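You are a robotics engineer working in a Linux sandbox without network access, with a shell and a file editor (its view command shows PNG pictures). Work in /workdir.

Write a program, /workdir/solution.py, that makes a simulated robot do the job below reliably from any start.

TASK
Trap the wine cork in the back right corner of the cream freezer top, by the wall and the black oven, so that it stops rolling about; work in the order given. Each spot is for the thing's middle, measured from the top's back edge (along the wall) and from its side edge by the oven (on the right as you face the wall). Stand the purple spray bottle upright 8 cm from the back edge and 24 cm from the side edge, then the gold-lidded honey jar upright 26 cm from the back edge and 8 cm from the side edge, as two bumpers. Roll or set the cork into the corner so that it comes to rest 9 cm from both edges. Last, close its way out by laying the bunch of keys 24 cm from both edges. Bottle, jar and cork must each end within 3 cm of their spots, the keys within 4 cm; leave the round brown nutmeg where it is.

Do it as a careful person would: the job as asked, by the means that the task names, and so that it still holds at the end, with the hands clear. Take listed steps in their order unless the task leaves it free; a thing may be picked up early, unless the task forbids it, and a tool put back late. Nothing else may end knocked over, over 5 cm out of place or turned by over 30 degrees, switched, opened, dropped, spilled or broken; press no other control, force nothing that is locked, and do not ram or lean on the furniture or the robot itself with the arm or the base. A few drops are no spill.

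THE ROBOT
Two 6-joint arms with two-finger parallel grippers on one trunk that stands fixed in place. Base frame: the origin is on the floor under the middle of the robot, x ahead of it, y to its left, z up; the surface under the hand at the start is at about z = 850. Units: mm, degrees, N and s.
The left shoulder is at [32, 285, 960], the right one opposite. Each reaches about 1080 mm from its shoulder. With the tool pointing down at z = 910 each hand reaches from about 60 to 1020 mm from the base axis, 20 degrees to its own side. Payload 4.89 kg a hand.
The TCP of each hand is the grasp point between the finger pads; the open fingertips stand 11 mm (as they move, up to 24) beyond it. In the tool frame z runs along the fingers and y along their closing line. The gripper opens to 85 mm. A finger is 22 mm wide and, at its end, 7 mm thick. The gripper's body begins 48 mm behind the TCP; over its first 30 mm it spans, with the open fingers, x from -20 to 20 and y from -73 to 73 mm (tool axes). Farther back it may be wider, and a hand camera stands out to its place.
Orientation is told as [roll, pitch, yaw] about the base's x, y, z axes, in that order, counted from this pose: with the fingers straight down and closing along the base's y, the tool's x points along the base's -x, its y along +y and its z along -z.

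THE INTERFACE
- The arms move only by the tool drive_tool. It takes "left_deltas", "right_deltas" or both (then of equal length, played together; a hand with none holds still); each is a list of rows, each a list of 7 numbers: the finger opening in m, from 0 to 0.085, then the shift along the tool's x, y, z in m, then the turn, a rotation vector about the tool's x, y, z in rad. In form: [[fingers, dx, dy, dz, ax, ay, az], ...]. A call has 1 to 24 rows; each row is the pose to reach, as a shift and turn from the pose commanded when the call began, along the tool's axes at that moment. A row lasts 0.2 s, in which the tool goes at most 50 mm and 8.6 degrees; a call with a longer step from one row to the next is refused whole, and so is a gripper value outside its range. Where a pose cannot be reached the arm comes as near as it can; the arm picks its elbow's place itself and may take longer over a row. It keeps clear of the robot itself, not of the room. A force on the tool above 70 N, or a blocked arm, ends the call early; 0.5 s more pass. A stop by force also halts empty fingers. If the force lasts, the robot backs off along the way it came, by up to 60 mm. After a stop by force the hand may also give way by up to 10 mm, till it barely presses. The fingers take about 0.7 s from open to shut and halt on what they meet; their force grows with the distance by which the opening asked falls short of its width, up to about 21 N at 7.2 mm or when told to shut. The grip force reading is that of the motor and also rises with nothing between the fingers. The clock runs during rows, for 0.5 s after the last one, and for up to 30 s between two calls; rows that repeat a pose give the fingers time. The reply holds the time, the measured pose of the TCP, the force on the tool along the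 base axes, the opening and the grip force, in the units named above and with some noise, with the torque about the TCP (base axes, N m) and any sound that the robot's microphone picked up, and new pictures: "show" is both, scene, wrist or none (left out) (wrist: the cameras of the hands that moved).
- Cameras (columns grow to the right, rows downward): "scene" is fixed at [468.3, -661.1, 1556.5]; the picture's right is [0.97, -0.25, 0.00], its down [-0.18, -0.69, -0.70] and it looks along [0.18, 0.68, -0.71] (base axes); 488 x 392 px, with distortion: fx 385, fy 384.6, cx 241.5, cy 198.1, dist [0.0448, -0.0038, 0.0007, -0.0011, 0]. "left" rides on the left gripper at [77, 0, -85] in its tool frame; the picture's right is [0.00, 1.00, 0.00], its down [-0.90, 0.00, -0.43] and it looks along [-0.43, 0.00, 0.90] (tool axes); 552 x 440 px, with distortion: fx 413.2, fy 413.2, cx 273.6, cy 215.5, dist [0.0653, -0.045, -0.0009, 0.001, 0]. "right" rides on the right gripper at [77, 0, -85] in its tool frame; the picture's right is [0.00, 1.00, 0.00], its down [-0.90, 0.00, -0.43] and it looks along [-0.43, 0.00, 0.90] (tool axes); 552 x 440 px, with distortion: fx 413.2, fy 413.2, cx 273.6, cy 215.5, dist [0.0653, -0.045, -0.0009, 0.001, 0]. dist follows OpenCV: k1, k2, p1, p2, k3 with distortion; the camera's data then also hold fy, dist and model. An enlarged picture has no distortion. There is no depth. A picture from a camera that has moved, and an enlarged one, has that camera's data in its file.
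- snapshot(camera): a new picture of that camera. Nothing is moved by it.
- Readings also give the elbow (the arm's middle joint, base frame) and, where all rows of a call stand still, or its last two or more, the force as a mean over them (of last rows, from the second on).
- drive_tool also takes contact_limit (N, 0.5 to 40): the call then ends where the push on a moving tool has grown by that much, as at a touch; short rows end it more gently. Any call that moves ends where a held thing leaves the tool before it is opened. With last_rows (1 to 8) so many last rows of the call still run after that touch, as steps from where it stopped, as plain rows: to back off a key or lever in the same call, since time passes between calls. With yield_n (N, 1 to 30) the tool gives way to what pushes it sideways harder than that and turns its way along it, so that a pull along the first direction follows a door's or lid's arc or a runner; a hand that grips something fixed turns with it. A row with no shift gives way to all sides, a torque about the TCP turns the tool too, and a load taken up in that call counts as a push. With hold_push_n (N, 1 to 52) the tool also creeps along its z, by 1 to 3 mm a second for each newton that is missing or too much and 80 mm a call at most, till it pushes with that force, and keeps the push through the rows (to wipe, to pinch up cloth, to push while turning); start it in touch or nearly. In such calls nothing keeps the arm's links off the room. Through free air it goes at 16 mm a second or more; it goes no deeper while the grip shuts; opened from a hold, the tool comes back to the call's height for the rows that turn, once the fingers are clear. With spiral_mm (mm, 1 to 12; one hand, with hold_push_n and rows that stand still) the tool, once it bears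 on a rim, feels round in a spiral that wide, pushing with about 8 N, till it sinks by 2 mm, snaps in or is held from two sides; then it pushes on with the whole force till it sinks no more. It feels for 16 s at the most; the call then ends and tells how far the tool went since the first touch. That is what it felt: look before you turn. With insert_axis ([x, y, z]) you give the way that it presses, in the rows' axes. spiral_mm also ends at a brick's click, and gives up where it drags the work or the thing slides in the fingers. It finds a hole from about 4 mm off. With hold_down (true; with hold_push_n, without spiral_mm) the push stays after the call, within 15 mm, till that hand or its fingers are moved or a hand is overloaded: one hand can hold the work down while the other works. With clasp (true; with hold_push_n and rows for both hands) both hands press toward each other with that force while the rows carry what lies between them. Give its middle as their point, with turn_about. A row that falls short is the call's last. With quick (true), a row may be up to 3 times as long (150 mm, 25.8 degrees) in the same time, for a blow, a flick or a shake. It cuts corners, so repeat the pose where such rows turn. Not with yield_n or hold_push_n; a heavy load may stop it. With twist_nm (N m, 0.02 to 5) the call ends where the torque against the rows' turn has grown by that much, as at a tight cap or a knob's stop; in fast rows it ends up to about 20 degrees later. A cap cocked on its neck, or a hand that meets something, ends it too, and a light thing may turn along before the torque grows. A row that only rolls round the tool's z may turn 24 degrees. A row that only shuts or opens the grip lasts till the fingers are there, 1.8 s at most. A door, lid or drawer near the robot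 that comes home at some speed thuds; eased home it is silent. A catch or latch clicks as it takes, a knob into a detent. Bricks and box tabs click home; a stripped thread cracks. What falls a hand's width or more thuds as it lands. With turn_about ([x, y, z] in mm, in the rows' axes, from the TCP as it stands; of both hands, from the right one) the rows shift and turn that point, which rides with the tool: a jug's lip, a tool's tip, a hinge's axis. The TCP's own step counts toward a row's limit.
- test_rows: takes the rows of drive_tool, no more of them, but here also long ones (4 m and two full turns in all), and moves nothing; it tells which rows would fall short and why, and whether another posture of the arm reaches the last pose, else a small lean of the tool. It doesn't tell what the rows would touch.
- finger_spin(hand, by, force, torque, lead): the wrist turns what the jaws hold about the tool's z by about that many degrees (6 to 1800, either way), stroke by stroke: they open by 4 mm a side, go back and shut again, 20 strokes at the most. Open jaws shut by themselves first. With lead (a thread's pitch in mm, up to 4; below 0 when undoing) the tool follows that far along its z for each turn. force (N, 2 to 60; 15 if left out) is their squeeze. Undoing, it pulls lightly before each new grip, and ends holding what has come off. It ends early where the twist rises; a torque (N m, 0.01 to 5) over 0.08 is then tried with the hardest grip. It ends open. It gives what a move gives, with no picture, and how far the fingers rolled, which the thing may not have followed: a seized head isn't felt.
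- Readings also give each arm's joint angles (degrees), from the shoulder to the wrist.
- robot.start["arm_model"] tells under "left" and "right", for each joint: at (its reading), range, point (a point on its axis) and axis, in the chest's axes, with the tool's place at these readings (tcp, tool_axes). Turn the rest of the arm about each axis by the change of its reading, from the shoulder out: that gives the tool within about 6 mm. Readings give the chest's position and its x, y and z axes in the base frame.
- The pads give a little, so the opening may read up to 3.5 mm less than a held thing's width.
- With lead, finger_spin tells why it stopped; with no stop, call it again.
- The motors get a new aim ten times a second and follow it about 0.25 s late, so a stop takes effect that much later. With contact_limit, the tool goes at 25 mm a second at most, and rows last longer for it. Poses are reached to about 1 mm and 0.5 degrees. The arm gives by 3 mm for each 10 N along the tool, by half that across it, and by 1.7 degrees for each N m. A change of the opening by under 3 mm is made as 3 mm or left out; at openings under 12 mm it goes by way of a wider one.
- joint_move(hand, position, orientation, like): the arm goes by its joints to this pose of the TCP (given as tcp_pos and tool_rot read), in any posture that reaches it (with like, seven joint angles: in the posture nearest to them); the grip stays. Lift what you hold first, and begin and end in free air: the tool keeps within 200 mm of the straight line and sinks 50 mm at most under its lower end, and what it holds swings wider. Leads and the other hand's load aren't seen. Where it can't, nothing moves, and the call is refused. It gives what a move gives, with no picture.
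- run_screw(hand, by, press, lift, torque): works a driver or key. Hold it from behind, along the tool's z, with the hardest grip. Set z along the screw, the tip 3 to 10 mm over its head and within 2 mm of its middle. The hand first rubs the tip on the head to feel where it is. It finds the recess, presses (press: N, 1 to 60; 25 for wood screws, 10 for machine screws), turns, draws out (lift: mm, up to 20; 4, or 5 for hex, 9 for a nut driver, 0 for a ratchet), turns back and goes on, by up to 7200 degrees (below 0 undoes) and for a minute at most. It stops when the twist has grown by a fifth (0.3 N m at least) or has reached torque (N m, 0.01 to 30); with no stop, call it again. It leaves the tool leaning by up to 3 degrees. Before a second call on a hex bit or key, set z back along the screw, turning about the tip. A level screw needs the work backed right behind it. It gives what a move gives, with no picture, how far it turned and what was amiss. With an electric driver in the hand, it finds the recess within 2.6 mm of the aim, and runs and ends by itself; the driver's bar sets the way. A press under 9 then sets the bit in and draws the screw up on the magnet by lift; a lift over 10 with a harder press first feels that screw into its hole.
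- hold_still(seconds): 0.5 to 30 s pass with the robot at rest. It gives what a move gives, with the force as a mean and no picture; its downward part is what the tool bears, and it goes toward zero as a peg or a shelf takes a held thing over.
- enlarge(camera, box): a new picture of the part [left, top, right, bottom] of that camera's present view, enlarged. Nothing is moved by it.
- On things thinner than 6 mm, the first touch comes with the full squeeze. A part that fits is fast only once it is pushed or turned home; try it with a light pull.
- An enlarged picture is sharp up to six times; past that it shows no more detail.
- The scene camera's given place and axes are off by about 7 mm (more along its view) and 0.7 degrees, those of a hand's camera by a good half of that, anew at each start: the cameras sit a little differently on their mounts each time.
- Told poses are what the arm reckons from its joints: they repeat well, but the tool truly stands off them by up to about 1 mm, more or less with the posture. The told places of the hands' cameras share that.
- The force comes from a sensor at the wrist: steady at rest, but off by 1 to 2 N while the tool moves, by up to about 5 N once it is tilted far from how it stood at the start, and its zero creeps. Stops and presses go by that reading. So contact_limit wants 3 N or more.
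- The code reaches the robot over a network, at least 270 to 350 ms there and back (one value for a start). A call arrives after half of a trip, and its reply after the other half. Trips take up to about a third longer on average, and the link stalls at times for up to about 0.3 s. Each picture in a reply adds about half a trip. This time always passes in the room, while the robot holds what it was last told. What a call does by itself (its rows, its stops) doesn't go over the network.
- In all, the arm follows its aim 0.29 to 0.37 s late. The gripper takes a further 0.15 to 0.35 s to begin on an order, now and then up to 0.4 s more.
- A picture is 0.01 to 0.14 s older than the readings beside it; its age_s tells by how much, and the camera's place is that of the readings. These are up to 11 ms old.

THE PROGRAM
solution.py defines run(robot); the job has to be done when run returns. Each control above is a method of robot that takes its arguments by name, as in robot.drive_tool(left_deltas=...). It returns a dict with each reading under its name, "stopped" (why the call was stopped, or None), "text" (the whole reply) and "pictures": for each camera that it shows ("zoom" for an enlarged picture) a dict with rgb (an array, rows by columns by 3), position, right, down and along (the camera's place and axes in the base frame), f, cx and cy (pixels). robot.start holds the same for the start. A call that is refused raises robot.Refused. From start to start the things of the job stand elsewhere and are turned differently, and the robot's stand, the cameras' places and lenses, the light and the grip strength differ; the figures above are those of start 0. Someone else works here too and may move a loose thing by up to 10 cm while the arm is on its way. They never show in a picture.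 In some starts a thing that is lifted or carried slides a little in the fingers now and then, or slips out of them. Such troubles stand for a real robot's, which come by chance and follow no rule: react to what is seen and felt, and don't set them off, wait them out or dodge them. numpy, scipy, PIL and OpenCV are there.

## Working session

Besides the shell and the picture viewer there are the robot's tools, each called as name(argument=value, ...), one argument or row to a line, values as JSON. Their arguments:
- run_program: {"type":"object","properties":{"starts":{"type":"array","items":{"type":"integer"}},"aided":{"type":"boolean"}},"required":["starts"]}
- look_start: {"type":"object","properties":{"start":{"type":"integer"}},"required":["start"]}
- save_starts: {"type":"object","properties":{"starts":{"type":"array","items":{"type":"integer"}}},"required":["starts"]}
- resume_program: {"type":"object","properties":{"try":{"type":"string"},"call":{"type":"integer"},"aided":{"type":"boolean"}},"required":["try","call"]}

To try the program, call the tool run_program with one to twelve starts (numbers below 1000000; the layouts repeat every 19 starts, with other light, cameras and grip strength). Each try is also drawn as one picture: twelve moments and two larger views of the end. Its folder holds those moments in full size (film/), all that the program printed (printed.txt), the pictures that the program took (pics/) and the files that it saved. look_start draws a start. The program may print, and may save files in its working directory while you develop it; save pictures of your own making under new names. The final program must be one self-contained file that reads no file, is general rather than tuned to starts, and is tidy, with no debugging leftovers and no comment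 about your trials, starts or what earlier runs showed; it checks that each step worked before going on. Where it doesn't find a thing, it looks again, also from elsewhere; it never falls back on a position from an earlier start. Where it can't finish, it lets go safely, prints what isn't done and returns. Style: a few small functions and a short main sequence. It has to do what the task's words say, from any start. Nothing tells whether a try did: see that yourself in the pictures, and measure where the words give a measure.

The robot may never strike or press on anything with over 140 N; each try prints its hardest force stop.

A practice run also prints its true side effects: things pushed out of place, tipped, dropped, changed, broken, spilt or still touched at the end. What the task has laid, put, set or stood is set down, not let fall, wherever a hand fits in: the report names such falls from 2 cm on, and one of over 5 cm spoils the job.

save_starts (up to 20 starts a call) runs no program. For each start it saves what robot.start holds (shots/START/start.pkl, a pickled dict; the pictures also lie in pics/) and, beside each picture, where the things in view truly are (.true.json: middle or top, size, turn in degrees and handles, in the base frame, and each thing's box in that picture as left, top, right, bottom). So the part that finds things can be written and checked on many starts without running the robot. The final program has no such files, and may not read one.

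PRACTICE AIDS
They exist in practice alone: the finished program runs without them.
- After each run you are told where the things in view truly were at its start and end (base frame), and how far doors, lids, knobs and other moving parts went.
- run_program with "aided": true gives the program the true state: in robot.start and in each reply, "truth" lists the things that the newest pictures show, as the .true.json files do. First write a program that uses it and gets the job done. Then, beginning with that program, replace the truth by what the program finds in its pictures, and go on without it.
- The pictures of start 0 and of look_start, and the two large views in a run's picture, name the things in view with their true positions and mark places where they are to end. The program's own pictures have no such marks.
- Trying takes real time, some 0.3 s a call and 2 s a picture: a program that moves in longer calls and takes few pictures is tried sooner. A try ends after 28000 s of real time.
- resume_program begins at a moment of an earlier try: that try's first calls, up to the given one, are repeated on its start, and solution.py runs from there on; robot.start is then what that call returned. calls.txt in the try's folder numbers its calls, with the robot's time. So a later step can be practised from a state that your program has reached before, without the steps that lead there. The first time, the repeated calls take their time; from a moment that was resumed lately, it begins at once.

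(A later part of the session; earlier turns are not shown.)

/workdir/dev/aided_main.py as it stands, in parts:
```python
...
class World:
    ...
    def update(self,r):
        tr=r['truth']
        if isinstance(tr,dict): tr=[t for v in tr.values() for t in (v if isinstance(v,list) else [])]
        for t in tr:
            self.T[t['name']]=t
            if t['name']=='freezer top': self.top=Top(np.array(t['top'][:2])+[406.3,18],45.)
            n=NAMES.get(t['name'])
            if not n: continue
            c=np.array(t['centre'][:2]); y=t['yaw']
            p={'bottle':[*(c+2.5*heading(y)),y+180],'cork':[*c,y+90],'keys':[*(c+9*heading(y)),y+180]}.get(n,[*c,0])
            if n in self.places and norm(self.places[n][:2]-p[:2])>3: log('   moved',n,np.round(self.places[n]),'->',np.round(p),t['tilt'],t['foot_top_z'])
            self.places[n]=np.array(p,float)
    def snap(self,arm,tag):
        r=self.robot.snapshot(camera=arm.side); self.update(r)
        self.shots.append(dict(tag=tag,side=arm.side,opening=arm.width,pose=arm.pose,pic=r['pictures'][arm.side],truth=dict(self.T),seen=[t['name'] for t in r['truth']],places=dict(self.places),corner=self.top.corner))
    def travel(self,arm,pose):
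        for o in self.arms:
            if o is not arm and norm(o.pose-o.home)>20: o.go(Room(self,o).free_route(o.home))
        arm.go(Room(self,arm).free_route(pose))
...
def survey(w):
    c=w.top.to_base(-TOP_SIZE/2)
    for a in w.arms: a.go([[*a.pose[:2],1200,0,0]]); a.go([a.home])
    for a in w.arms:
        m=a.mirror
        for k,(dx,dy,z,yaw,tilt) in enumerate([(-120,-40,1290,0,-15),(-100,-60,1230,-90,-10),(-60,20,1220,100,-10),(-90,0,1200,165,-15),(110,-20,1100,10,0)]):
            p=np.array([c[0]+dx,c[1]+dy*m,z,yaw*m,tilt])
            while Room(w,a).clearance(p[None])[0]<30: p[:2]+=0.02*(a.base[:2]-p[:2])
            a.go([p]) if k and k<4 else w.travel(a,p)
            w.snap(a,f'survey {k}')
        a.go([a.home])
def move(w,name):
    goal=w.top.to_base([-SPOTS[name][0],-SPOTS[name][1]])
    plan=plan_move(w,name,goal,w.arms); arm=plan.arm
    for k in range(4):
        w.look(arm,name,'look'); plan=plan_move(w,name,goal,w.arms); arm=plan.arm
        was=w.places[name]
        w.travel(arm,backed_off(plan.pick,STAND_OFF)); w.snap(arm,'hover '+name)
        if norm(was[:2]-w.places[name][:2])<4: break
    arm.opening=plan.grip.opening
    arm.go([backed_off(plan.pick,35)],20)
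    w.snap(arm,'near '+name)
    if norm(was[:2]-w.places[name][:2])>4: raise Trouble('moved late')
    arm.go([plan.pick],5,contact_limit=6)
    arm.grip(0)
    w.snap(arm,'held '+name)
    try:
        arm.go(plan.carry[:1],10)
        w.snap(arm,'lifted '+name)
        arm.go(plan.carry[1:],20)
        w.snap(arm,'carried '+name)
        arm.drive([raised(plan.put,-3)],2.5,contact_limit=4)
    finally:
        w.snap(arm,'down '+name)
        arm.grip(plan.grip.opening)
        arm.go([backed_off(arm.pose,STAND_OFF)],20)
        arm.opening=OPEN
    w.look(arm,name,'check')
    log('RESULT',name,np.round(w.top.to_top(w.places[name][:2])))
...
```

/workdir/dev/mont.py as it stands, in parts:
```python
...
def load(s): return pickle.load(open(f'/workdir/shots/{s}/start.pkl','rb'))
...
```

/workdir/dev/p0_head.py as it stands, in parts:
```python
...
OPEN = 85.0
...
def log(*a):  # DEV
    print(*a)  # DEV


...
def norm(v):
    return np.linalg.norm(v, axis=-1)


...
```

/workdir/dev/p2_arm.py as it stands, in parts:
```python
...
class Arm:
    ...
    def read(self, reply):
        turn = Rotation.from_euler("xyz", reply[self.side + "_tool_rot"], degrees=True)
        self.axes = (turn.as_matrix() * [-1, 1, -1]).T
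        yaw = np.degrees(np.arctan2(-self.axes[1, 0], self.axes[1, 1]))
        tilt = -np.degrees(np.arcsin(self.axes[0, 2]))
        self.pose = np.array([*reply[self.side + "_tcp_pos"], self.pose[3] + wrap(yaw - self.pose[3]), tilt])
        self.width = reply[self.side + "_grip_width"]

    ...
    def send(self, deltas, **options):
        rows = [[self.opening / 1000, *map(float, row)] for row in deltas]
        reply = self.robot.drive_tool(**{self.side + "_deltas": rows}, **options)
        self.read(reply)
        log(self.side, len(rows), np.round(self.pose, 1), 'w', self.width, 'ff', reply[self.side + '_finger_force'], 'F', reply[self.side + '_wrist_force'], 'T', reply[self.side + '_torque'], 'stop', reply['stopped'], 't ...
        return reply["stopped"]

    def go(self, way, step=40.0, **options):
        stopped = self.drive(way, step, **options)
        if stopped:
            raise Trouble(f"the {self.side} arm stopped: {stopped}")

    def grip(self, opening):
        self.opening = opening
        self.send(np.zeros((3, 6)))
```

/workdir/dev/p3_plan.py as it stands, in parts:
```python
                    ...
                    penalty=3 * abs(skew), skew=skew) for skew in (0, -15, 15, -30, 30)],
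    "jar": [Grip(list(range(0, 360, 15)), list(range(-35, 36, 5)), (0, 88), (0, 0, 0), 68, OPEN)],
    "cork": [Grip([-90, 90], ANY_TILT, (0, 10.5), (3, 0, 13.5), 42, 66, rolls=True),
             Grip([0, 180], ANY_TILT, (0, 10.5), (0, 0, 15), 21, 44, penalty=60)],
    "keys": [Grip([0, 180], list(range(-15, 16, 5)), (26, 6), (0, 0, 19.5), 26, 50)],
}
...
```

View /workdir/dev/sheet.png

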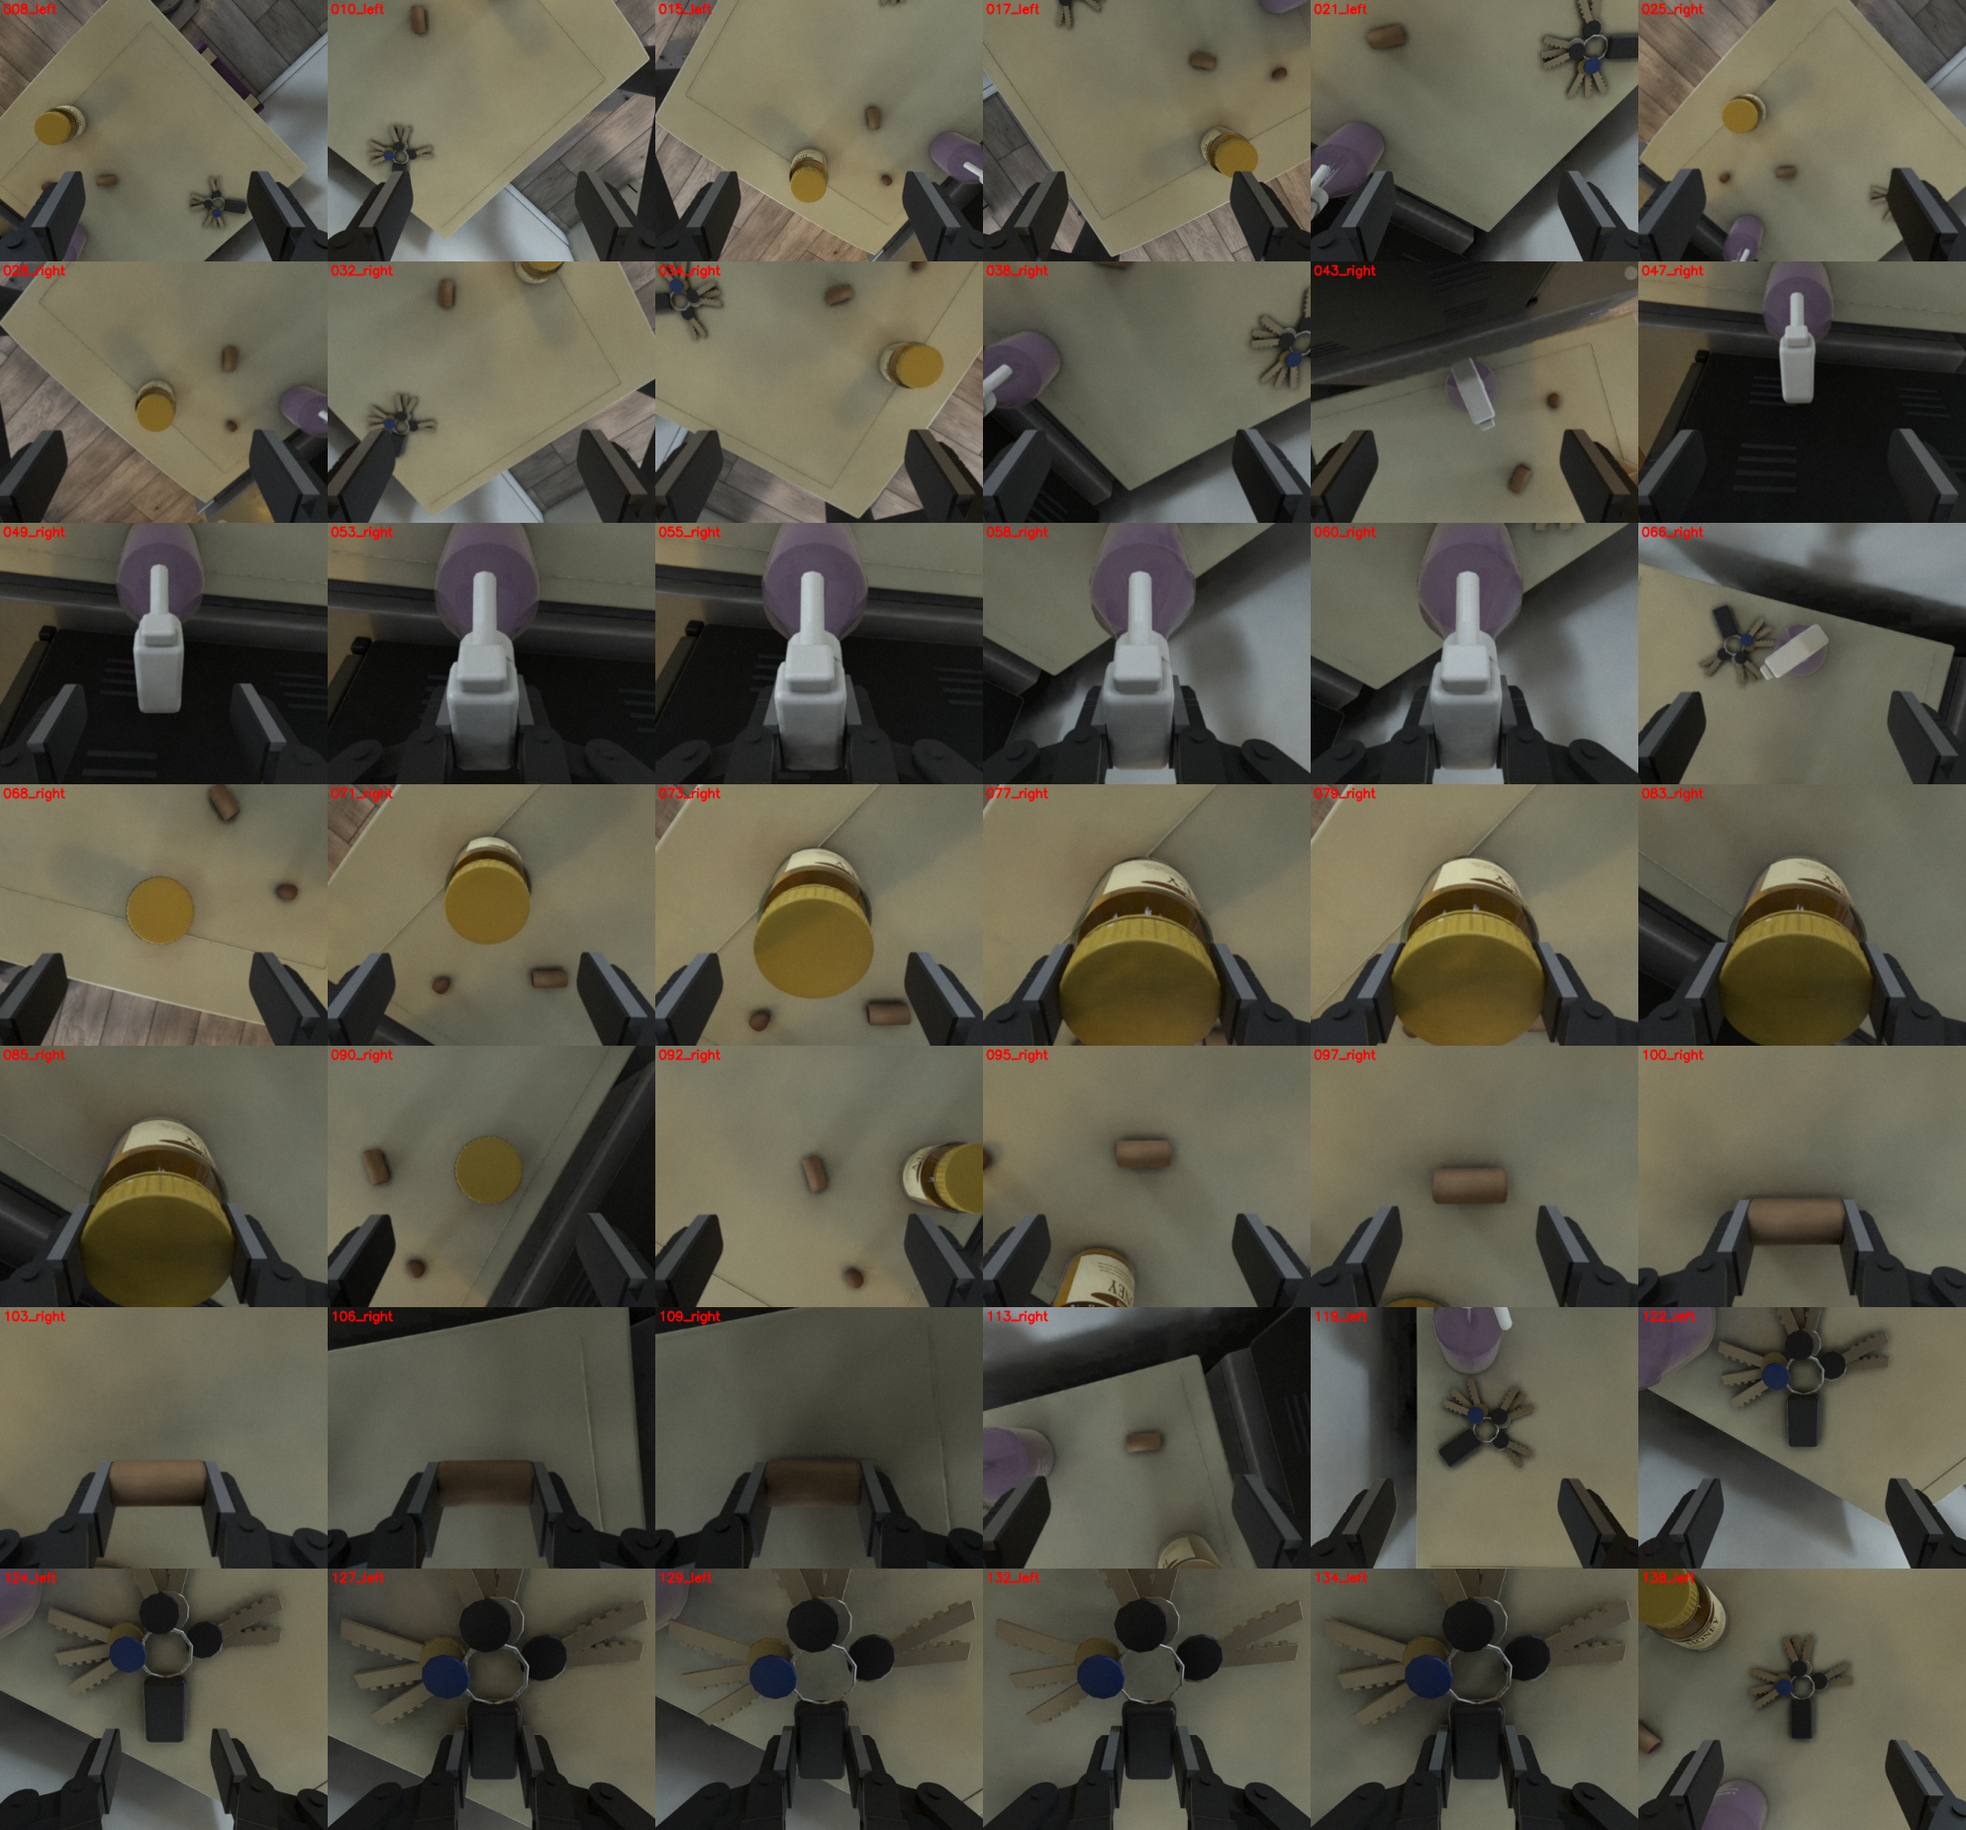

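```bash
cd /workdir; python3 - <<'E'
import re
def sub(f,a,b):
    s=open(f).read(); assert a in s,a; open(f,'w').write(s.replace(a,b))
sub('dev/aided_main.py',"a.go([p]) if k and k<4 else w.travel(a,p)","w.travel(a,p)")
sub('dev/aided_main.py',"    w.snap(arm,'held '+name)\n","")
sub('dev/aided_main.py',"        arm.grip(plan.grip.opening)\n","        arm.grip(plan.grip.opening)\n        if name=='cork': w.snap(arm,'released cork')\n")
sub('dev/p3_plan.py',"(0, 88), (0, 0, 0), 68, OPEN","(0, 95), (0, 0, 0), 61, OPEN")
sub('dev/p3_plan.py',"(0, 0, 19.5), 26, 50","(0, 0, 19.5), 28, 52")
sub('dev/p0_head.py',"    print(*a)  # DEV","    print(*a, file=open('log.txt', 'a'))  # DEV")
sub('dev/p2_arm.py',"        return reply[\"stopped\"]","        log('   text', [l for l in reply['text'].split('\\n') if not l.startswith(('left_', 'right_', 'time', 'chest', 'left joints', 'right joints', 'stopped'))])  # DEV\n        return reply[\"stopped\"]")
sub('dev/aided_main.py',"norm(self.places[n][:2]-p[:2])>3","norm(self.places[n][:2]-p[:2])>1.5")
E
cat dev/p0_head.py dev/p2_arm.py dev/p3_plan.py dev/aided_main.py > solution.py; cd dev; python3 mock.py $(seq 0 18) 2>&1 | tail -3; grep -c TROUBLE /tmp/log.txt
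```

```text
16 71 777 1.1 []
17 75 786 1.1 []
18 72 748 1.4 []
0
```

run_program(
  starts=[5,2,4,7,15,1],
  aided=true,
)

```text
start 5: the program ran to its end; ended at 271 s after 117 calls; force stops 0; side effects: none; picture: runs/005_start5/film.png
truly, at the start (base frame, mm): spray bottle middle [973.0, -13.0, 943.0], turned -97.0 degrees; freezer top top [732.0, -39.0, 850.0], turned -135.0 degrees; honey jar middle [585.0, -112.0, 900.0], turned -118.0 degrees; cork middle [643.0, 64.0, 860.0], turned -138.0 degrees; key bunch middle [774.0, 171.0, 856.0], turned -82.0 degrees; nutmeg middle [786.0, -233.0, 858.0], turned -135.0 degrees; seventh door key middle [745.0, 137.0, 851.0], turned to 0.0 degrees (shut -14.0, open 14.0); eighth door key middle [748.0, 131.0, 855.0], turned to 0.0 degrees (shut -14.0, open 14.0); fifth door key middle [778.0, 114.0, 855.0], turned to 0.0 degrees (shut -14.0, open 14.0); sixth door key middle [789.0, 117.0, 858.0], turned to 0.0 degrees (shut -14.0, open 14.0); fourth door key middle [784.0, 115.0, 851.0], turned to 0.0 degrees (shut -14.0, open 14.0); third door key middle [807.0, 157.0, 858.0], turned to -0.0 degrees (shut -14.0, open 14.0); second door key middle [811.0, 142.0, 855.0], turned to -0.0 degrees (shut -14.0, open 14.0); first door key middle [810.0, 152.0, 851.0], turned to 0.0 degrees (shut -14.0, open 14.0)
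truly, at the end (base frame, mm): spray bottle middle [915.0, 96.0, 943.0], turned -135.0 degrees; freezer top top [732.0, -39.0, 850.0], turned -135.0 degrees; honey jar middle [899.0, -148.0, 900.0], turned -122.0 degrees; cork middle [1009.0, -20.0, 861.0], turned -165.0 degrees; key bunch middle [797.0, -13.0, 856.0], turned -75.0 degrees
truly, parts that move: seventh door key turns from -14 (shut) to 14 (open) degrees: 0 at the start, -0.1 to 0 on the way, -0.1 at the end; eighth door key turns from -14 (shut) to 14 (open) degrees: 0 at the start, 0 to 0 on the way, -0 at the end; fifth door key turns from -14 (shut) to 14 (open) degrees: 0 at the start, 0 to 0 on the way, -0 at the end; sixth door key turns from -14 (shut) to 14 (open) degrees: 0 at the start, 0 to 0 on the way, -0 at the end; fourth door key turns from -14 (shut) to 14 (open) degrees: 0 at the start, 0 to 0 on the way, 0 at the end; third door key turns from -14 (shut) to 14 (open) degrees: -0 at the start, -0 to -0 on the way, -0 at the end; second door key turns from -14 (shut) to 14 (open) degrees: -0 at the start, -0 to -0 on the way, -0 at the end; first door key turns from -14 (shut) to 14 (open) degrees: 0 at the start, 0 to 0 on the way, 0 at the end

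start 2: the program ran to its end; ended at 262 s after 119 calls; force stops 0; side effects: none; picture: runs/005_start2/film.png
truly, at the start (base frame, mm): spray bottle middle [757.0, 14.0, 943.0], turned -144.0 degrees; freezer top top [697.0, -74.0, 850.0], turned -135.0 degrees; honey jar middle [542.0, -77.0, 900.0], turned 126.0 degrees; cork middle [651.0, -132.0, 860.0], turned 30.0 degrees; key bunch middle [643.0, 222.0, 856.0], turned -110.0 degrees; eighth door key middle [601.0, 198.0, 855.0], turned to 0.0 degrees (shut -14.0, open 14.0); fifth door key middle [620.0, 169.0, 855.0], turned to 0.0 degrees (shut -14.0, open 14.0); sixth door key middle [631.0, 167.0, 858.0], turned to 0.0 degrees (shut -14.0, open 14.0); seventh door key middle [602.0, 205.0, 851.0], turned to 0.0 degrees (shut -14.0, open 14.0); fourth door key middle [626.0, 167.0, 851.0], turned to 0.0 degrees (shut -14.0, open 14.0); spray trigger middle [780.0, 31.0, 991.0], turned to -0.0 degrees (shut 0.0, open 20.0); third door key middle [666.0, 194.0, 858.0], turned to -0.0 degrees (shut -14.0, open 14.0); second door key middle [662.0, 179.0, 855.0], turned to -0.0 degrees (shut -14.0, open 14.0); first door key middle [666.0, 187.0, 851.0], turned to 0.0 degrees (shut -14.0, open 14.0); nutmeg middle [678.0, -341.0, 858.0], turned -135.0 degrees
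truly, at the end (base frame, mm): spray bottle middle [880.0, 58.0, 943.0], turned -165.0 degrees; freezer top top [697.0, -74.0, 850.0], turned -135.0 degrees; honey jar middle [863.0, -184.0, 900.0], turned 122.0 degrees; cork middle [975.0, -58.0, 861.0], turned 35.0 degrees; key bunch middle [768.0, -48.0, 856.0], turned -115.0 degrees; nutmeg middle [678.0, -341.0, 858.0], turned -135.0 degrees
truly, parts that move: eighth door key turns from -14 (shut) to 14 (open) degrees: 0 at the start, 0 to 0 on the way, -0 at the end; fifth door key turns from -14 (shut) to 14 (open) degrees: 0 at the start, 0 to 0 on the way, -0 at the end; sixth door key turns from -14 (shut) to 14 (open) degrees: 0 at the start, 0 to 0 on the way, -0 at the end; seventh door key turns from -14 (shut) to 14 (open) degrees: 0 at the start, 0 to 0.1 on the way, 0.1 at the end; fourth door key turns from -14 (shut) to 14 (open) degrees: 0 at the start, -0.3 to 0 on the way, -0.3 at the end; spray trigger turns from 0 (shut) to 20 (open) degrees: -0 at the start, -0 to -0 on the way, -0 at the end; third door key turns from -14 (shut) to 14 (open) degrees: -0 at the start, -0 to -0 on the way, 0 at the end; second door key turns from -14 (shut) to 14 (open) degrees: -0 at the start, -0 to -0 on the way, 0 at the end

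start 4: the program ran to its end; ended at 258 s after 112 calls; force stops 0; side effects: none; picture: runs/005_start4/film.png
truly, at the start (base frame, mm): spray bottle middle [970.0, -78.0, 943.0], turned 53.0 degrees; freezer top top [697.0, -4.0, 850.0], turned -135.0 degrees; honey jar middle [419.0, -82.0, 900.0], turned -29.0 degrees; cork middle [583.0, -8.0, 860.0], turned -118.0 degrees; key bunch middle [563.0, 192.0, 856.0], turned -91.0 degrees; eighth door key middle [531.0, 156.0, 855.0], turned to 0.0 degrees (shut -14.0, open 14.0); seventh door key middle [529.0, 163.0, 851.0], turned to 0.0 degrees (shut -14.0, open 14.0); sixth door key middle [570.0, 136.0, 858.0], turned to 0.0 degrees (shut -14.0, open 14.0); third door key middle [594.0, 173.0, 858.0], turned to -0.0 degrees (shut -14.0, open 14.0); fifth door key middle [558.0, 135.0, 855.0], turned to 0.0 degrees (shut -14.0, open 14.0); second door key middle [595.0, 157.0, 855.0], turned to -0.0 degrees (shut -14.0, open 14.0); fourth door key middle [565.0, 134.0, 851.0], turned to 0.0 degrees (shut -14.0, open 14.0); first door key middle [596.0, 167.0, 851.0], turned to 0.0 degrees (shut -14.0, open 14.0); nutmeg middle [671.0, -276.0, 858.0], turned -135.0 degrees
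truly, at the end (base frame, mm): spray bottle middle [873.0, 126.0, 943.0], turned 15.0 degrees; freezer top top [697.0, -4.0, 850.0], turned -135.0 degrees; honey jar middle [863.0, -114.0, 900.0], turned -23.0 degrees; cork middle [976.0, 14.0, 861.0], turned -165.0 degrees; key bunch middle [766.0, 22.0, 856.0], turned -95.0 degrees; nutmeg middle [671.0, -276.0, 858.0], turned -135.0 degrees
truly, parts that move: eighth door key turns from -14 (shut) to 14 (open) degrees: 0 at the start, 0 to 0 on the way, -0 at the end; seventh door key turns from -14 (shut) to 14 (open) degrees: 0 at the start, -0.1 to 0 on the way, -0.1 at the end; sixth door key turns from -14 (shut) to 14 (open) degrees: 0 at the start, 0 to 0 on the way, 0 at the end; third door key turns from -14 (shut) to 14 (open) degrees: -0 at the start, -0 to -0 on the way, -0 at the end; fifth door key turns from -14 (shut) to 14 (open) degrees: 0 at the start, 0 to 0 on the way, 0 at the end; second door key turns from -14 (shut) to 14 (open) degrees: -0 at the start, -0 to -0 on the way, 0 at the end; fourth door key turns from -14 (shut) to 14 (open) degrees: 0 at the start, 0 to 0.1 on the way, 0.1 at the end; first door key turns from -14 (shut) to 14 (open) degrees: 0 at the start, -0.1 to 0.4 on the way, 0.4 at the end

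start 7: the program ran to its end; ended at 244 s after 110 calls; force stops 0; side effects: none; picture: runs/005_start7/film.png
truly, at the start (base frame, mm): spray bottle middle [989.0, -10.0, 943.0], turned 9.0 degrees; freezer top top [661.0, -39.0, 850.0], turned -135.0 degrees; honey jar middle [407.0, -54.0, 900.0], turned -16.0 degrees; cork middle [653.0, -139.0, 860.0], turned -53.0 degrees; key bunch middle [585.0, 174.0, 856.0], turned -107.0 degrees; nutmeg middle [632.0, -315.0, 858.0], turned -135.0 degrees; eighth door key middle [544.0, 149.0, 855.0], turned to 0.0 degrees (shut -14.0, open 14.0); seventh door key middle [544.0, 156.0, 851.0], turned to 0.0 degrees (shut -14.0, open 14.0); sixth door key middle [575.0, 119.0, 858.0], turned to 0.0 degrees (shut -14.0, open 14.0); fifth door key middle [564.0, 121.0, 855.0], turned to 0.0 degrees (shut -14.0, open 14.0); third door key middle [609.0, 148.0, 858.0], turned to -0.0 degrees (shut -14.0, open 14.0); fourth door key middle [570.0, 119.0, 851.0], turned to 0.0 degrees (shut -14.0, open 14.0); second door key middle [606.0, 133.0, 855.0], turned to -0.0 degrees (shut -14.0, open 14.0); first door key middle [609.0, 141.0, 851.0], turned to 0.0 degrees (shut -14.0, open 14.0); dishwasher power button middle [679.0, -540.0, 768.0], slid to -0.0 (shut 0.0, open 3.0); oven door middle [975.0, -520.0, 1052.0], turned to 0.0 degrees (shut 0.0, open 88.0)
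truly, at the end (base frame, mm): spray bottle middle [842.0, 93.0, 943.0], turned 5.0 degrees; freezer top top [661.0, -39.0, 850.0], turned -135.0 degrees; honey jar middle [828.0, -148.0, 900.0], turned -22.0 degrees; cork middle [931.0, -27.0, 861.0], turned -145.0 degrees; key bunch middle [733.0, -13.0, 856.0], turned -115.0 degrees; nutmeg middle [632.0, -315.0, 858.0], turned -135.0 degrees
truly, parts that move: eighth door key turns from -14 (shut) to 14 (open) degrees: 0 at the start, 0 to 0 on the way, -0 at the end; seventh door key turns from -14 (shut) to 14 (open) degrees: 0 at the start, -0.4 to 0 on the way, -0.4 at the end; sixth door key turns from -14 (shut) to 14 (open) degrees: 0 at the start, 0 to 0 on the way, -0 at the end; fifth door key turns from -14 (shut) to 14 (open) degrees: 0 at the start, 0 to 0 on the way, -0 at the end; third door key turns from -14 (shut) to 14 (open) degrees: -0 at the start, -0 to -0 on the way, 0 at the end; fourth door key turns from -14 (shut) to 14 (open) degrees: 0 at the start, -0.2 to 0 on the way, -0.2 at the end; second door key turns from -14 (shut) to 14 (open) degrees: -0 at the start, -0 to -0 on the way, -0 at the end; first door key turns from -14 (shut) to 14 (open) degrees: 0 at the start, 0 to 0.1 on the way, 0.1 at the end

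start 15: the program ran to its end; ended at 258 s after 116 calls; force stops 0; side effects: none; picture: runs/005_start15/film.png
truly, at the start (base frame, mm): spray bottle middle [940.0, -61.0, 943.0], turned -53.0 degrees; freezer top top [661.0, -39.0, 850.0], turned -135.0 degrees; honey jar middle [394.0, 15.0, 900.0], turned 35.0 degrees; cork middle [679.0, -10.0, 860.0], turned 90.0 degrees; key bunch middle [524.0, 164.0, 856.0], turned -70.0 degrees; nutmeg middle [700.0, -303.0, 858.0], turned -135.0 degrees; third door key middle [559.0, 158.0, 858.0], turned to -0.0 degrees (shut -14.0, open 14.0); first door key middle [564.0, 153.0, 851.0], turned to 0.0 degrees (shut -14.0, open 14.0); second door key middle [566.0, 144.0, 855.0], turned to -0.0 degrees (shut -14.0, open 14.0); sixth door key middle [550.0, 114.0, 858.0], turned to 0.0 degrees (shut -14.0, open 14.0); spray trigger middle [923.0, -38.0, 991.0], turned to -0.0 degrees (shut 0.0, open 20.0); eighth door key middle [507.0, 120.0, 855.0], turned to 0.0 degrees (shut -14.0, open 14.0); fifth door key middle [540.0, 109.0, 855.0], turned to 0.0 degrees (shut -14.0, open 14.0); seventh door key middle [503.0, 125.0, 851.0], turned to 0.0 degrees (shut -14.0, open 14.0); fourth door key middle [546.0, 111.0, 851.0], turned to 0.0 degrees (shut -14.0, open 14.0); oven door middle [975.0, -520.0, 1052.0], turned to 0.0 degrees (shut 0.0, open 88.0)
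truly, at the end (base frame, mm): spray bottle middle [843.0, 92.0, 943.0], turned -25.0 degrees; freezer top top [661.0, -39.0, 850.0], turned -135.0 degrees; honey jar middle [827.0, -148.0, 900.0], turned 29.0 degrees; cork middle [931.0, -26.0, 861.0], turned 35.0 degrees; key bunch middle [725.0, -12.0, 856.0], turned -65.0 degrees
truly, parts that move: third door key turns from -14 (shut) to 14 (open) degrees: -0 at the start, -0 to -0 on the way, -0 at the end; first door key turns from -14 (shut) to 14 (open) degrees: 0 at the start, 0 to 0.3 on the way, 0.3 at the end; second door key turns from -14 (shut) to 14 (open) degrees: -0 at the start, -0 to -0 on the way, -0 at the end; sixth door key turns from -14 (shut) to 14 (open) degrees: 0 at the start, 0 to 0 on the way, 0 at the end; spray trigger turns from 0 (shut) to 20 (open) degrees: -0 at the start, -0 to -0 on the way, -0 at the end; eighth door key turns from -14 (shut) to 14 (open) degrees: 0 at the start, 0 to 0 on the way, -0 at the end; fifth door key turns from -14 (shut) to 14 (open) degrees: 0 at the start, 0 to 0 on the way, 0 at the end; seventh door key turns from -14 (shut) to 14 (open) degrees: 0 at the start, -0.7 to 0 on the way, -0.7 at the end

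start 1: the program ran to its end; ended at 251 s after 111 calls; force stops 0; side effects: none; picture: runs/005_start1/film.png
truly, at the start (base frame, mm): spray bottle middle [765.0, 90.0, 943.0], turned -26.0 degrees; freezer top top [661.0, -39.0, 850.0], turned -135.0 degrees; honey jar middle [442.0, -149.0, 900.0], turned 11.0 degrees; cork middle [562.0, -301.0, 860.0], turned -79.0 degrees; key bunch middle [680.0, 162.0, 856.0], turned -102.0 degrees; spray trigger middle [739.0, 102.0, 991.0], turned to -0.0 degrees (shut 0.0, open 20.0); nutmeg middle [628.0, -320.0, 858.0], turned -135.0 degrees; eighth door key middle [641.0, 133.0, 855.0], turned to 0.0 degrees (shut -14.0, open 14.0); seventh door key middle [641.0, 140.0, 851.0], turned to 0.0 degrees (shut -14.0, open 14.0); fifth door key middle [663.0, 107.0, 855.0], turned to 0.0 degrees (shut -14.0, open 14.0); sixth door key middle [675.0, 105.0, 858.0], turned to 0.0 degrees (shut -14.0, open 14.0); fourth door key middle [670.0, 105.0, 851.0], turned to 0.0 degrees (shut -14.0, open 14.0); third door key middle [706.0, 137.0, 858.0], turned to -0.0 degrees (shut -14.0, open 14.0); second door key middle [704.0, 122.0, 855.0], turned to -0.0 degrees (shut -14.0, open 14.0); first door key middle [707.0, 131.0, 851.0], turned to 0.0 degrees (shut -14.0, open 14.0)
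truly, at the end (base frame, mm): spray bottle middle [838.0, 89.0, 943.0], turned 25.0 degrees; freezer top top [661.0, -39.0, 850.0], turned -135.0 degrees; honey jar middle [827.0, -149.0, 900.0], turned 6.0 degrees; cork middle [931.0, -28.0, 861.0], turned -145.0 degrees; key bunch middle [730.0, -13.0, 856.0], turned -105.0 degrees; nutmeg middle [628.0, -320.0, 858.0], turned -135.0 degrees
truly, parts that move: spray trigger turns from 0 (shut) to 20 (open) degrees: -0 at the start, -0 to -0 on the way, -0 at the end; eighth door key turns from -14 (shut) to 14 (open) degrees: 0 at the start, 0 to 0 on the way, -0 at the end; seventh door key turns from -14 (shut) to 14 (open) degrees: 0 at the start, -0.1 to 0 on the way, -0.1 at the end; fifth door key turns from -14 (shut) to 14 (open) degrees: 0 at the start, 0 to 0 on the way, -0 at the end; sixth door key turns from -14 (shut) to 14 (open) degrees: 0 at the start, 0 to 0 on the way, -0 at the end; fourth door key turns from -14 (shut) to 14 (open) degrees: 0 at the start, -0.1 to 0 on the way, -0 at the end; third door key turns from -14 (shut) to 14 (open) degrees: -0 at the start, -0 to -0 on the way, 0 at the end; second door key turns from -14 (shut) to 14 (open) degrees: -0 at the start, -0 to -0 on the way, -0 at the end
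```

```bash
cd /workdir/runs; for d in 005_*; do echo == $d; grep -E "moved|TROUBLE|RESULT" $d/log.txt | grep -vE "moved .* \[87[5-9].0, " | cut -c1-110; grep text $d/log.txt | sort | uniq -c | grep -v "\[\]" | cut -c1-200; grep -E "ff (1|2|3)[0-9]" $d/log.txt | sed -E 's/.* w ([0-9.]+) ff ([0-9.]+).*/\1/' | tr '\n' ' '; echo; done
```

```text
== 005_start1
RESULT bottle [ -82. -239.]
RESULT jar [-260.  -79.]
   moved cork [940. -22. -55.] -> [931. -28. -55.] 70 [848.0, 874.0]
RESULT cork [-101.  -91.]
RESULT keys [-241. -240.]
21.8 21.8 21.8 21.8 59.9 59.9 59.9 59.9 42.2 42.2 42.2 42.2 42.2 28.1 28.1 28.1 28.1 
== 005_start15
RESULT bottle [ -78. -236.]
   moved jar [394.  15.   0.] -> [449.  18.   0.] 0 [850.0, 950.0]
TROUBLE jar moved late
RESULT jar [-260.  -80.]
   moved cork [940. -20. 125.] -> [931. -26. 125.] 70 [847.0, 874.0]
RESULT cork [-100.  -93.]
RESULT keys [-239. -240.]
22.0 22.0 22.0 22.0 60.4 60.4 60.4 60.4 42.0 42.0 42.0 42.0 28.0 28.0 28.0 28.0 
== 005_start2
RESULT bottle [ -79. -240.]
RESULT jar [-260.  -79.]
   moved cork [ 651. -132.  120.] -> [ 628. -185.  235.] 144 [846.0, 876.0]
TROUBLE cork moved late
RESULT cork [-92. -89.]
RESULT keys [-240. -240.]
22.1 22.1 22.1 22.1 60.4 60.4 60.4 60.4 60.4 42.0 42.0 42.0 42.0 42.0 28.1 28.1 28.1 28.1 
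== 005_start4
   moved bottle [875. 126. 195.] -> [875. 128. 195.] 0 [850.0, 1036.0]
RESULT bottle [ -81. -241.]
RESULT jar [-260.  -79.]
RESULT cork [-90. -90.]
   moved keys [763.  12.  85.] -> [765.  13.  85.] 0 [850.0, 863.0]
RESULT keys [-240. -238.]

== 005_start5
   moved bottle [973. -15.  83.] -> [974. -12.  53.] 0 [855.0, 1041.0]
   moved bottle [974. -12.  53.] -> [914.  94.  45.] 0 [857.0, 1043.0]
RESULT bottle [ -78. -241.]
   moved jar [ 585. -112.    0.] -> [ 650. -113.    0.] 0 [850.0, 950.0]
TROUBLE jar moved late
RESULT jar [-259.  -79.]
   moved cork [1011.  -20.  -75.] -> [1009.  -20.  -75.] 42 [846.0, 876.0]
RESULT cork [-91. -92.]
RESULT keys [-240. -239.]
22.0 22.0 22.0 22.0 60.0 60.0 60.0 60.0 42.0 42.0 42.0 42.0 28.0 28.0 28.0 28.0 
== 005_start7
   moved bottle [992.  -9. 189.] -> [841.  93. 185.] 1 [874.0, 1061.0]
   moved bottle [842.  92. 185.] -> [844.  93. 185.] 0 [850.0, 1035.0]
RESULT bottle [ -77. -238.]
RESULT jar [-259.  -79.]
   moved cork [940. -21. -55.] -> [931. -27. -55.] 70 [848.0, 874.0]
RESULT cork [-101.  -92.]
   moved keys [726. -20.  64.] -> [729. -21.  65.] 0 [850.0, 862.0]
RESULT keys [-239. -239.]
22.0 22.0 22.0 22.0 60.3 60.3 60.3 60.3 60.3 42.0 42.0 42.0 42.0 28.0 28.0 28.0 28.0 
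```

```bash
cd /workdir/runs; F='s/ T \[[^]]*\]//; s/: the force on the tool.*got//'; for s in 5 4; do sed -n '/^plan bottle/,/RESULT bottle/p' 005_start$s/log.txt | grep -v "text \[\]" | sed "$F" | cut -c1-140 | tail -12; done; cd ../dev; cat > shots.py <<'E'
import pickle,glob,numpy as np,cv2
def shots(d): return pickle.load(open(f'/workdir/runs/{d}/shots.pkl','rb'))
def grid(ims,cols,sc=1.0,name='sheet.png',labels=None):
    o=[]
    for i,im in enumerate(ims):
        im=cv2.resize(np.ascontiguousarray(im),None,fx=sc,fy=sc,interpolation=cv2.INTER_AREA)
        if labels: cv2.putText(im,labels[i],(3,14),0,0.45,(255,0,0),1)
        o.append(im)
    while len(o)%cols: o.append(o[0]*0)
    cv2.imwrite('/workdir/dev/'+name,np.vstack([np.hstack(o[i:i+cols]) for i in range(0,len(o),cols)])[...,::-1])
E
python3 - <<'E'
from shots import *
ims=[];lb=[]
for s in (5,4,2,7,15,1):
    S=shots(f'005_start{s}')
    print(s,[(x['tag'][:4],x['truth']['cork']['centre'],x['truth']['cork']['tilt']) for x in S if x['tag'] in('down cork','released cork','check cork','check keys')])
    if s in (5,4):
        for x in S:
            if x['tag'] in ('look bottle','hover bottle','near bottle','lifted bottle','carried bottle'): ims.append(x['pic']['rgb']); lb.append(f"{s} {x['tag']}")
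grid(ims,5,0.65,labels=lb)
E
```

```text
right 7 [ 972.6  -16.3 1020.    53.    39.8] w 85.2 ff 0.1 F [0.1, -0.2, 0.8] stop None t 97.9
right 3 [ 972.4  -16.6 1020.8   53.1   39.9] w 22.0 ff 22.8 F [-0.4, -0.6, 3.4] stop None t 100.6
right 3 [ 972.8  -14.6 1046.6   53.    40. ] w 22.0 ff 23.4 F [-0.1, 0.0, -2.5] stop None t 102.2
   moved bottle [973. -15.  83.] -> [974. -12.  53.] 0 [855.0, 1041.0]
right 10 [ 912.7   91.9 1048.9   44.8   39.8] w 22.0 ff 22.0 F [0.0, 0.0, -2.0] stop None t 105.9
   moved bottle [974. -12.  53.] -> [914.  94.  45.] 0 [857.0, 1043.0]
right 13 [ 911.8   91.9 1041.5   44.9   39.8] w 22.0 ff 23.0 F [0.1, -0.2, -0.8] stop stopped in row 6 (right hand) t 108.5
right 3 [ 912.    92.1 1041.3   44.9   39.9] w 85.2 ff 0.1 F [0.4, -0.2, 0.7] stop None t 111.5
right 8 [ 871.2   51.  1110.7   44.9   39.9] w 85.2 ff 0.1 F [-0.3, -0.1, 0.0] stop None t 114.1
right 16 [ 763.1   -0.9 1073.3  -45.6   -5.2] w 85.2 ff 0.0 F [0.6, -0.4, -0.2] stop None t 118.3
right 15 [ 876.2   57.7 1149.8 -135.   -35. ] w 85.2 ff 0.0 F [-0.3, -0.3, 0.4] stop None t 122.3
RESULT bottle [ -78. -241.]
right 7 [ 970.6  -75.7 1019.9   22.9   40.2] w 85.3 ff 0.1 F [-2.6, -0.3, -1.0] stop None t 98.0
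right 3 [ 970.7  -75.9 1020.1   23.    40.1] w 22.0 ff 43.1 F [-3.0, -0.7, -0.3] stop None t 100.9
right 3 [ 971.8  -75.9 1048.    23.    40.1] w 22.0 ff 42.6 F [-2.2, -0.4, -3.8] stop None t 102.5
right 15 [ 877.4  126.6 1047.3   15.1   39.6] w 22.0 ff 42.6 F [-2.0, -0.9, -4.4] stop None t 107.0
   moved bottle [970. -76. 203.] -> [875. 126. 195.] 1 [877.0, 1064.0]
right 13 [ 876.6  127.4 1020.    15.1   40.3] w 22.0 ff 42.8 F [-1.8, 0.5, -1.0] stop stopped in row 13 (right hand) t 111.3
   moved bottle [875. 126. 195.] -> [875. 128. 195.] 0 [850.0, 1036.0]
right 3 [ 876.8  127.4 1019.7   15.2   40.1] w 85.3 ff 0.0 F [-1.8, -0.3, -1.5] stop None t 114.4
right 8 [ 820.5  112.2 1088.9   15.2   40.1] w 85.3 ff 0.0 F [-1.9, -0.4, -1.8] stop None t 116.9
right 14 [ 721.4   50.3 1072.1  -60.1   -2.3] w 85.3 ff 0.1 F [0.5, -0.2, 0.2] stop None t 120.6
right 13 [ 845.6   97.1 1154.7 -135.2  -30.1] w 85.3 ff 0.0 F [-2.8, -1.1, -0.2] stop None t 124.4
RESULT bottle [ -81. -241.]
5 [('down', [1011.0, -20.0, 861.0], 35), ('rele', [1009.0, -20.0, 861.0], 42), ('chec', [1009.0, -20.0, 861.0], 42), ('chec', [1009.0, -20.0, 861.0], 42)]
4 [('down', [976.0, 14.0, 861.0], 31), ('rele', [976.0, 14.0, 861.0], 30), ('chec', [976.0, 14.0, 861.0], 30), ('chec', [976.0, 14.0, 861.0], 30)]
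2 [('down', [976.0, -57.0, 863.0], 165), ('rele', [975.0, -58.0, 861.0], 171), ('chec', [975.0, -58.0, 861.0], 171), ('chec', [975.0, -58.0, 861.0], 171)]
7 [('down', [940.0, -21.0, 862.0], 15), ('rele', [931.0, -27.0, 861.0], 70), ('chec', [931.0, -27.0, 861.0], 70), ('chec', [931.0, -27.0, 861.0], 70)]
15 [('down', [940.0, -20.0, 863.0], 16), ('rele', [931.0, -26.0, 861.0], 70), ('chec', [931.0, -26.0, 861.0], 70), ('chec', [931.0, -26.0, 861.0], 70)]
1 [('down', [940.0, -22.0, 862.0], 15), ('rele', [931.0, -28.0, 861.0], 70), ('chec', [931.0, -28.0, 861.0], 70), ('chec', [931.0, -28.0, 861.0], 70)]
```

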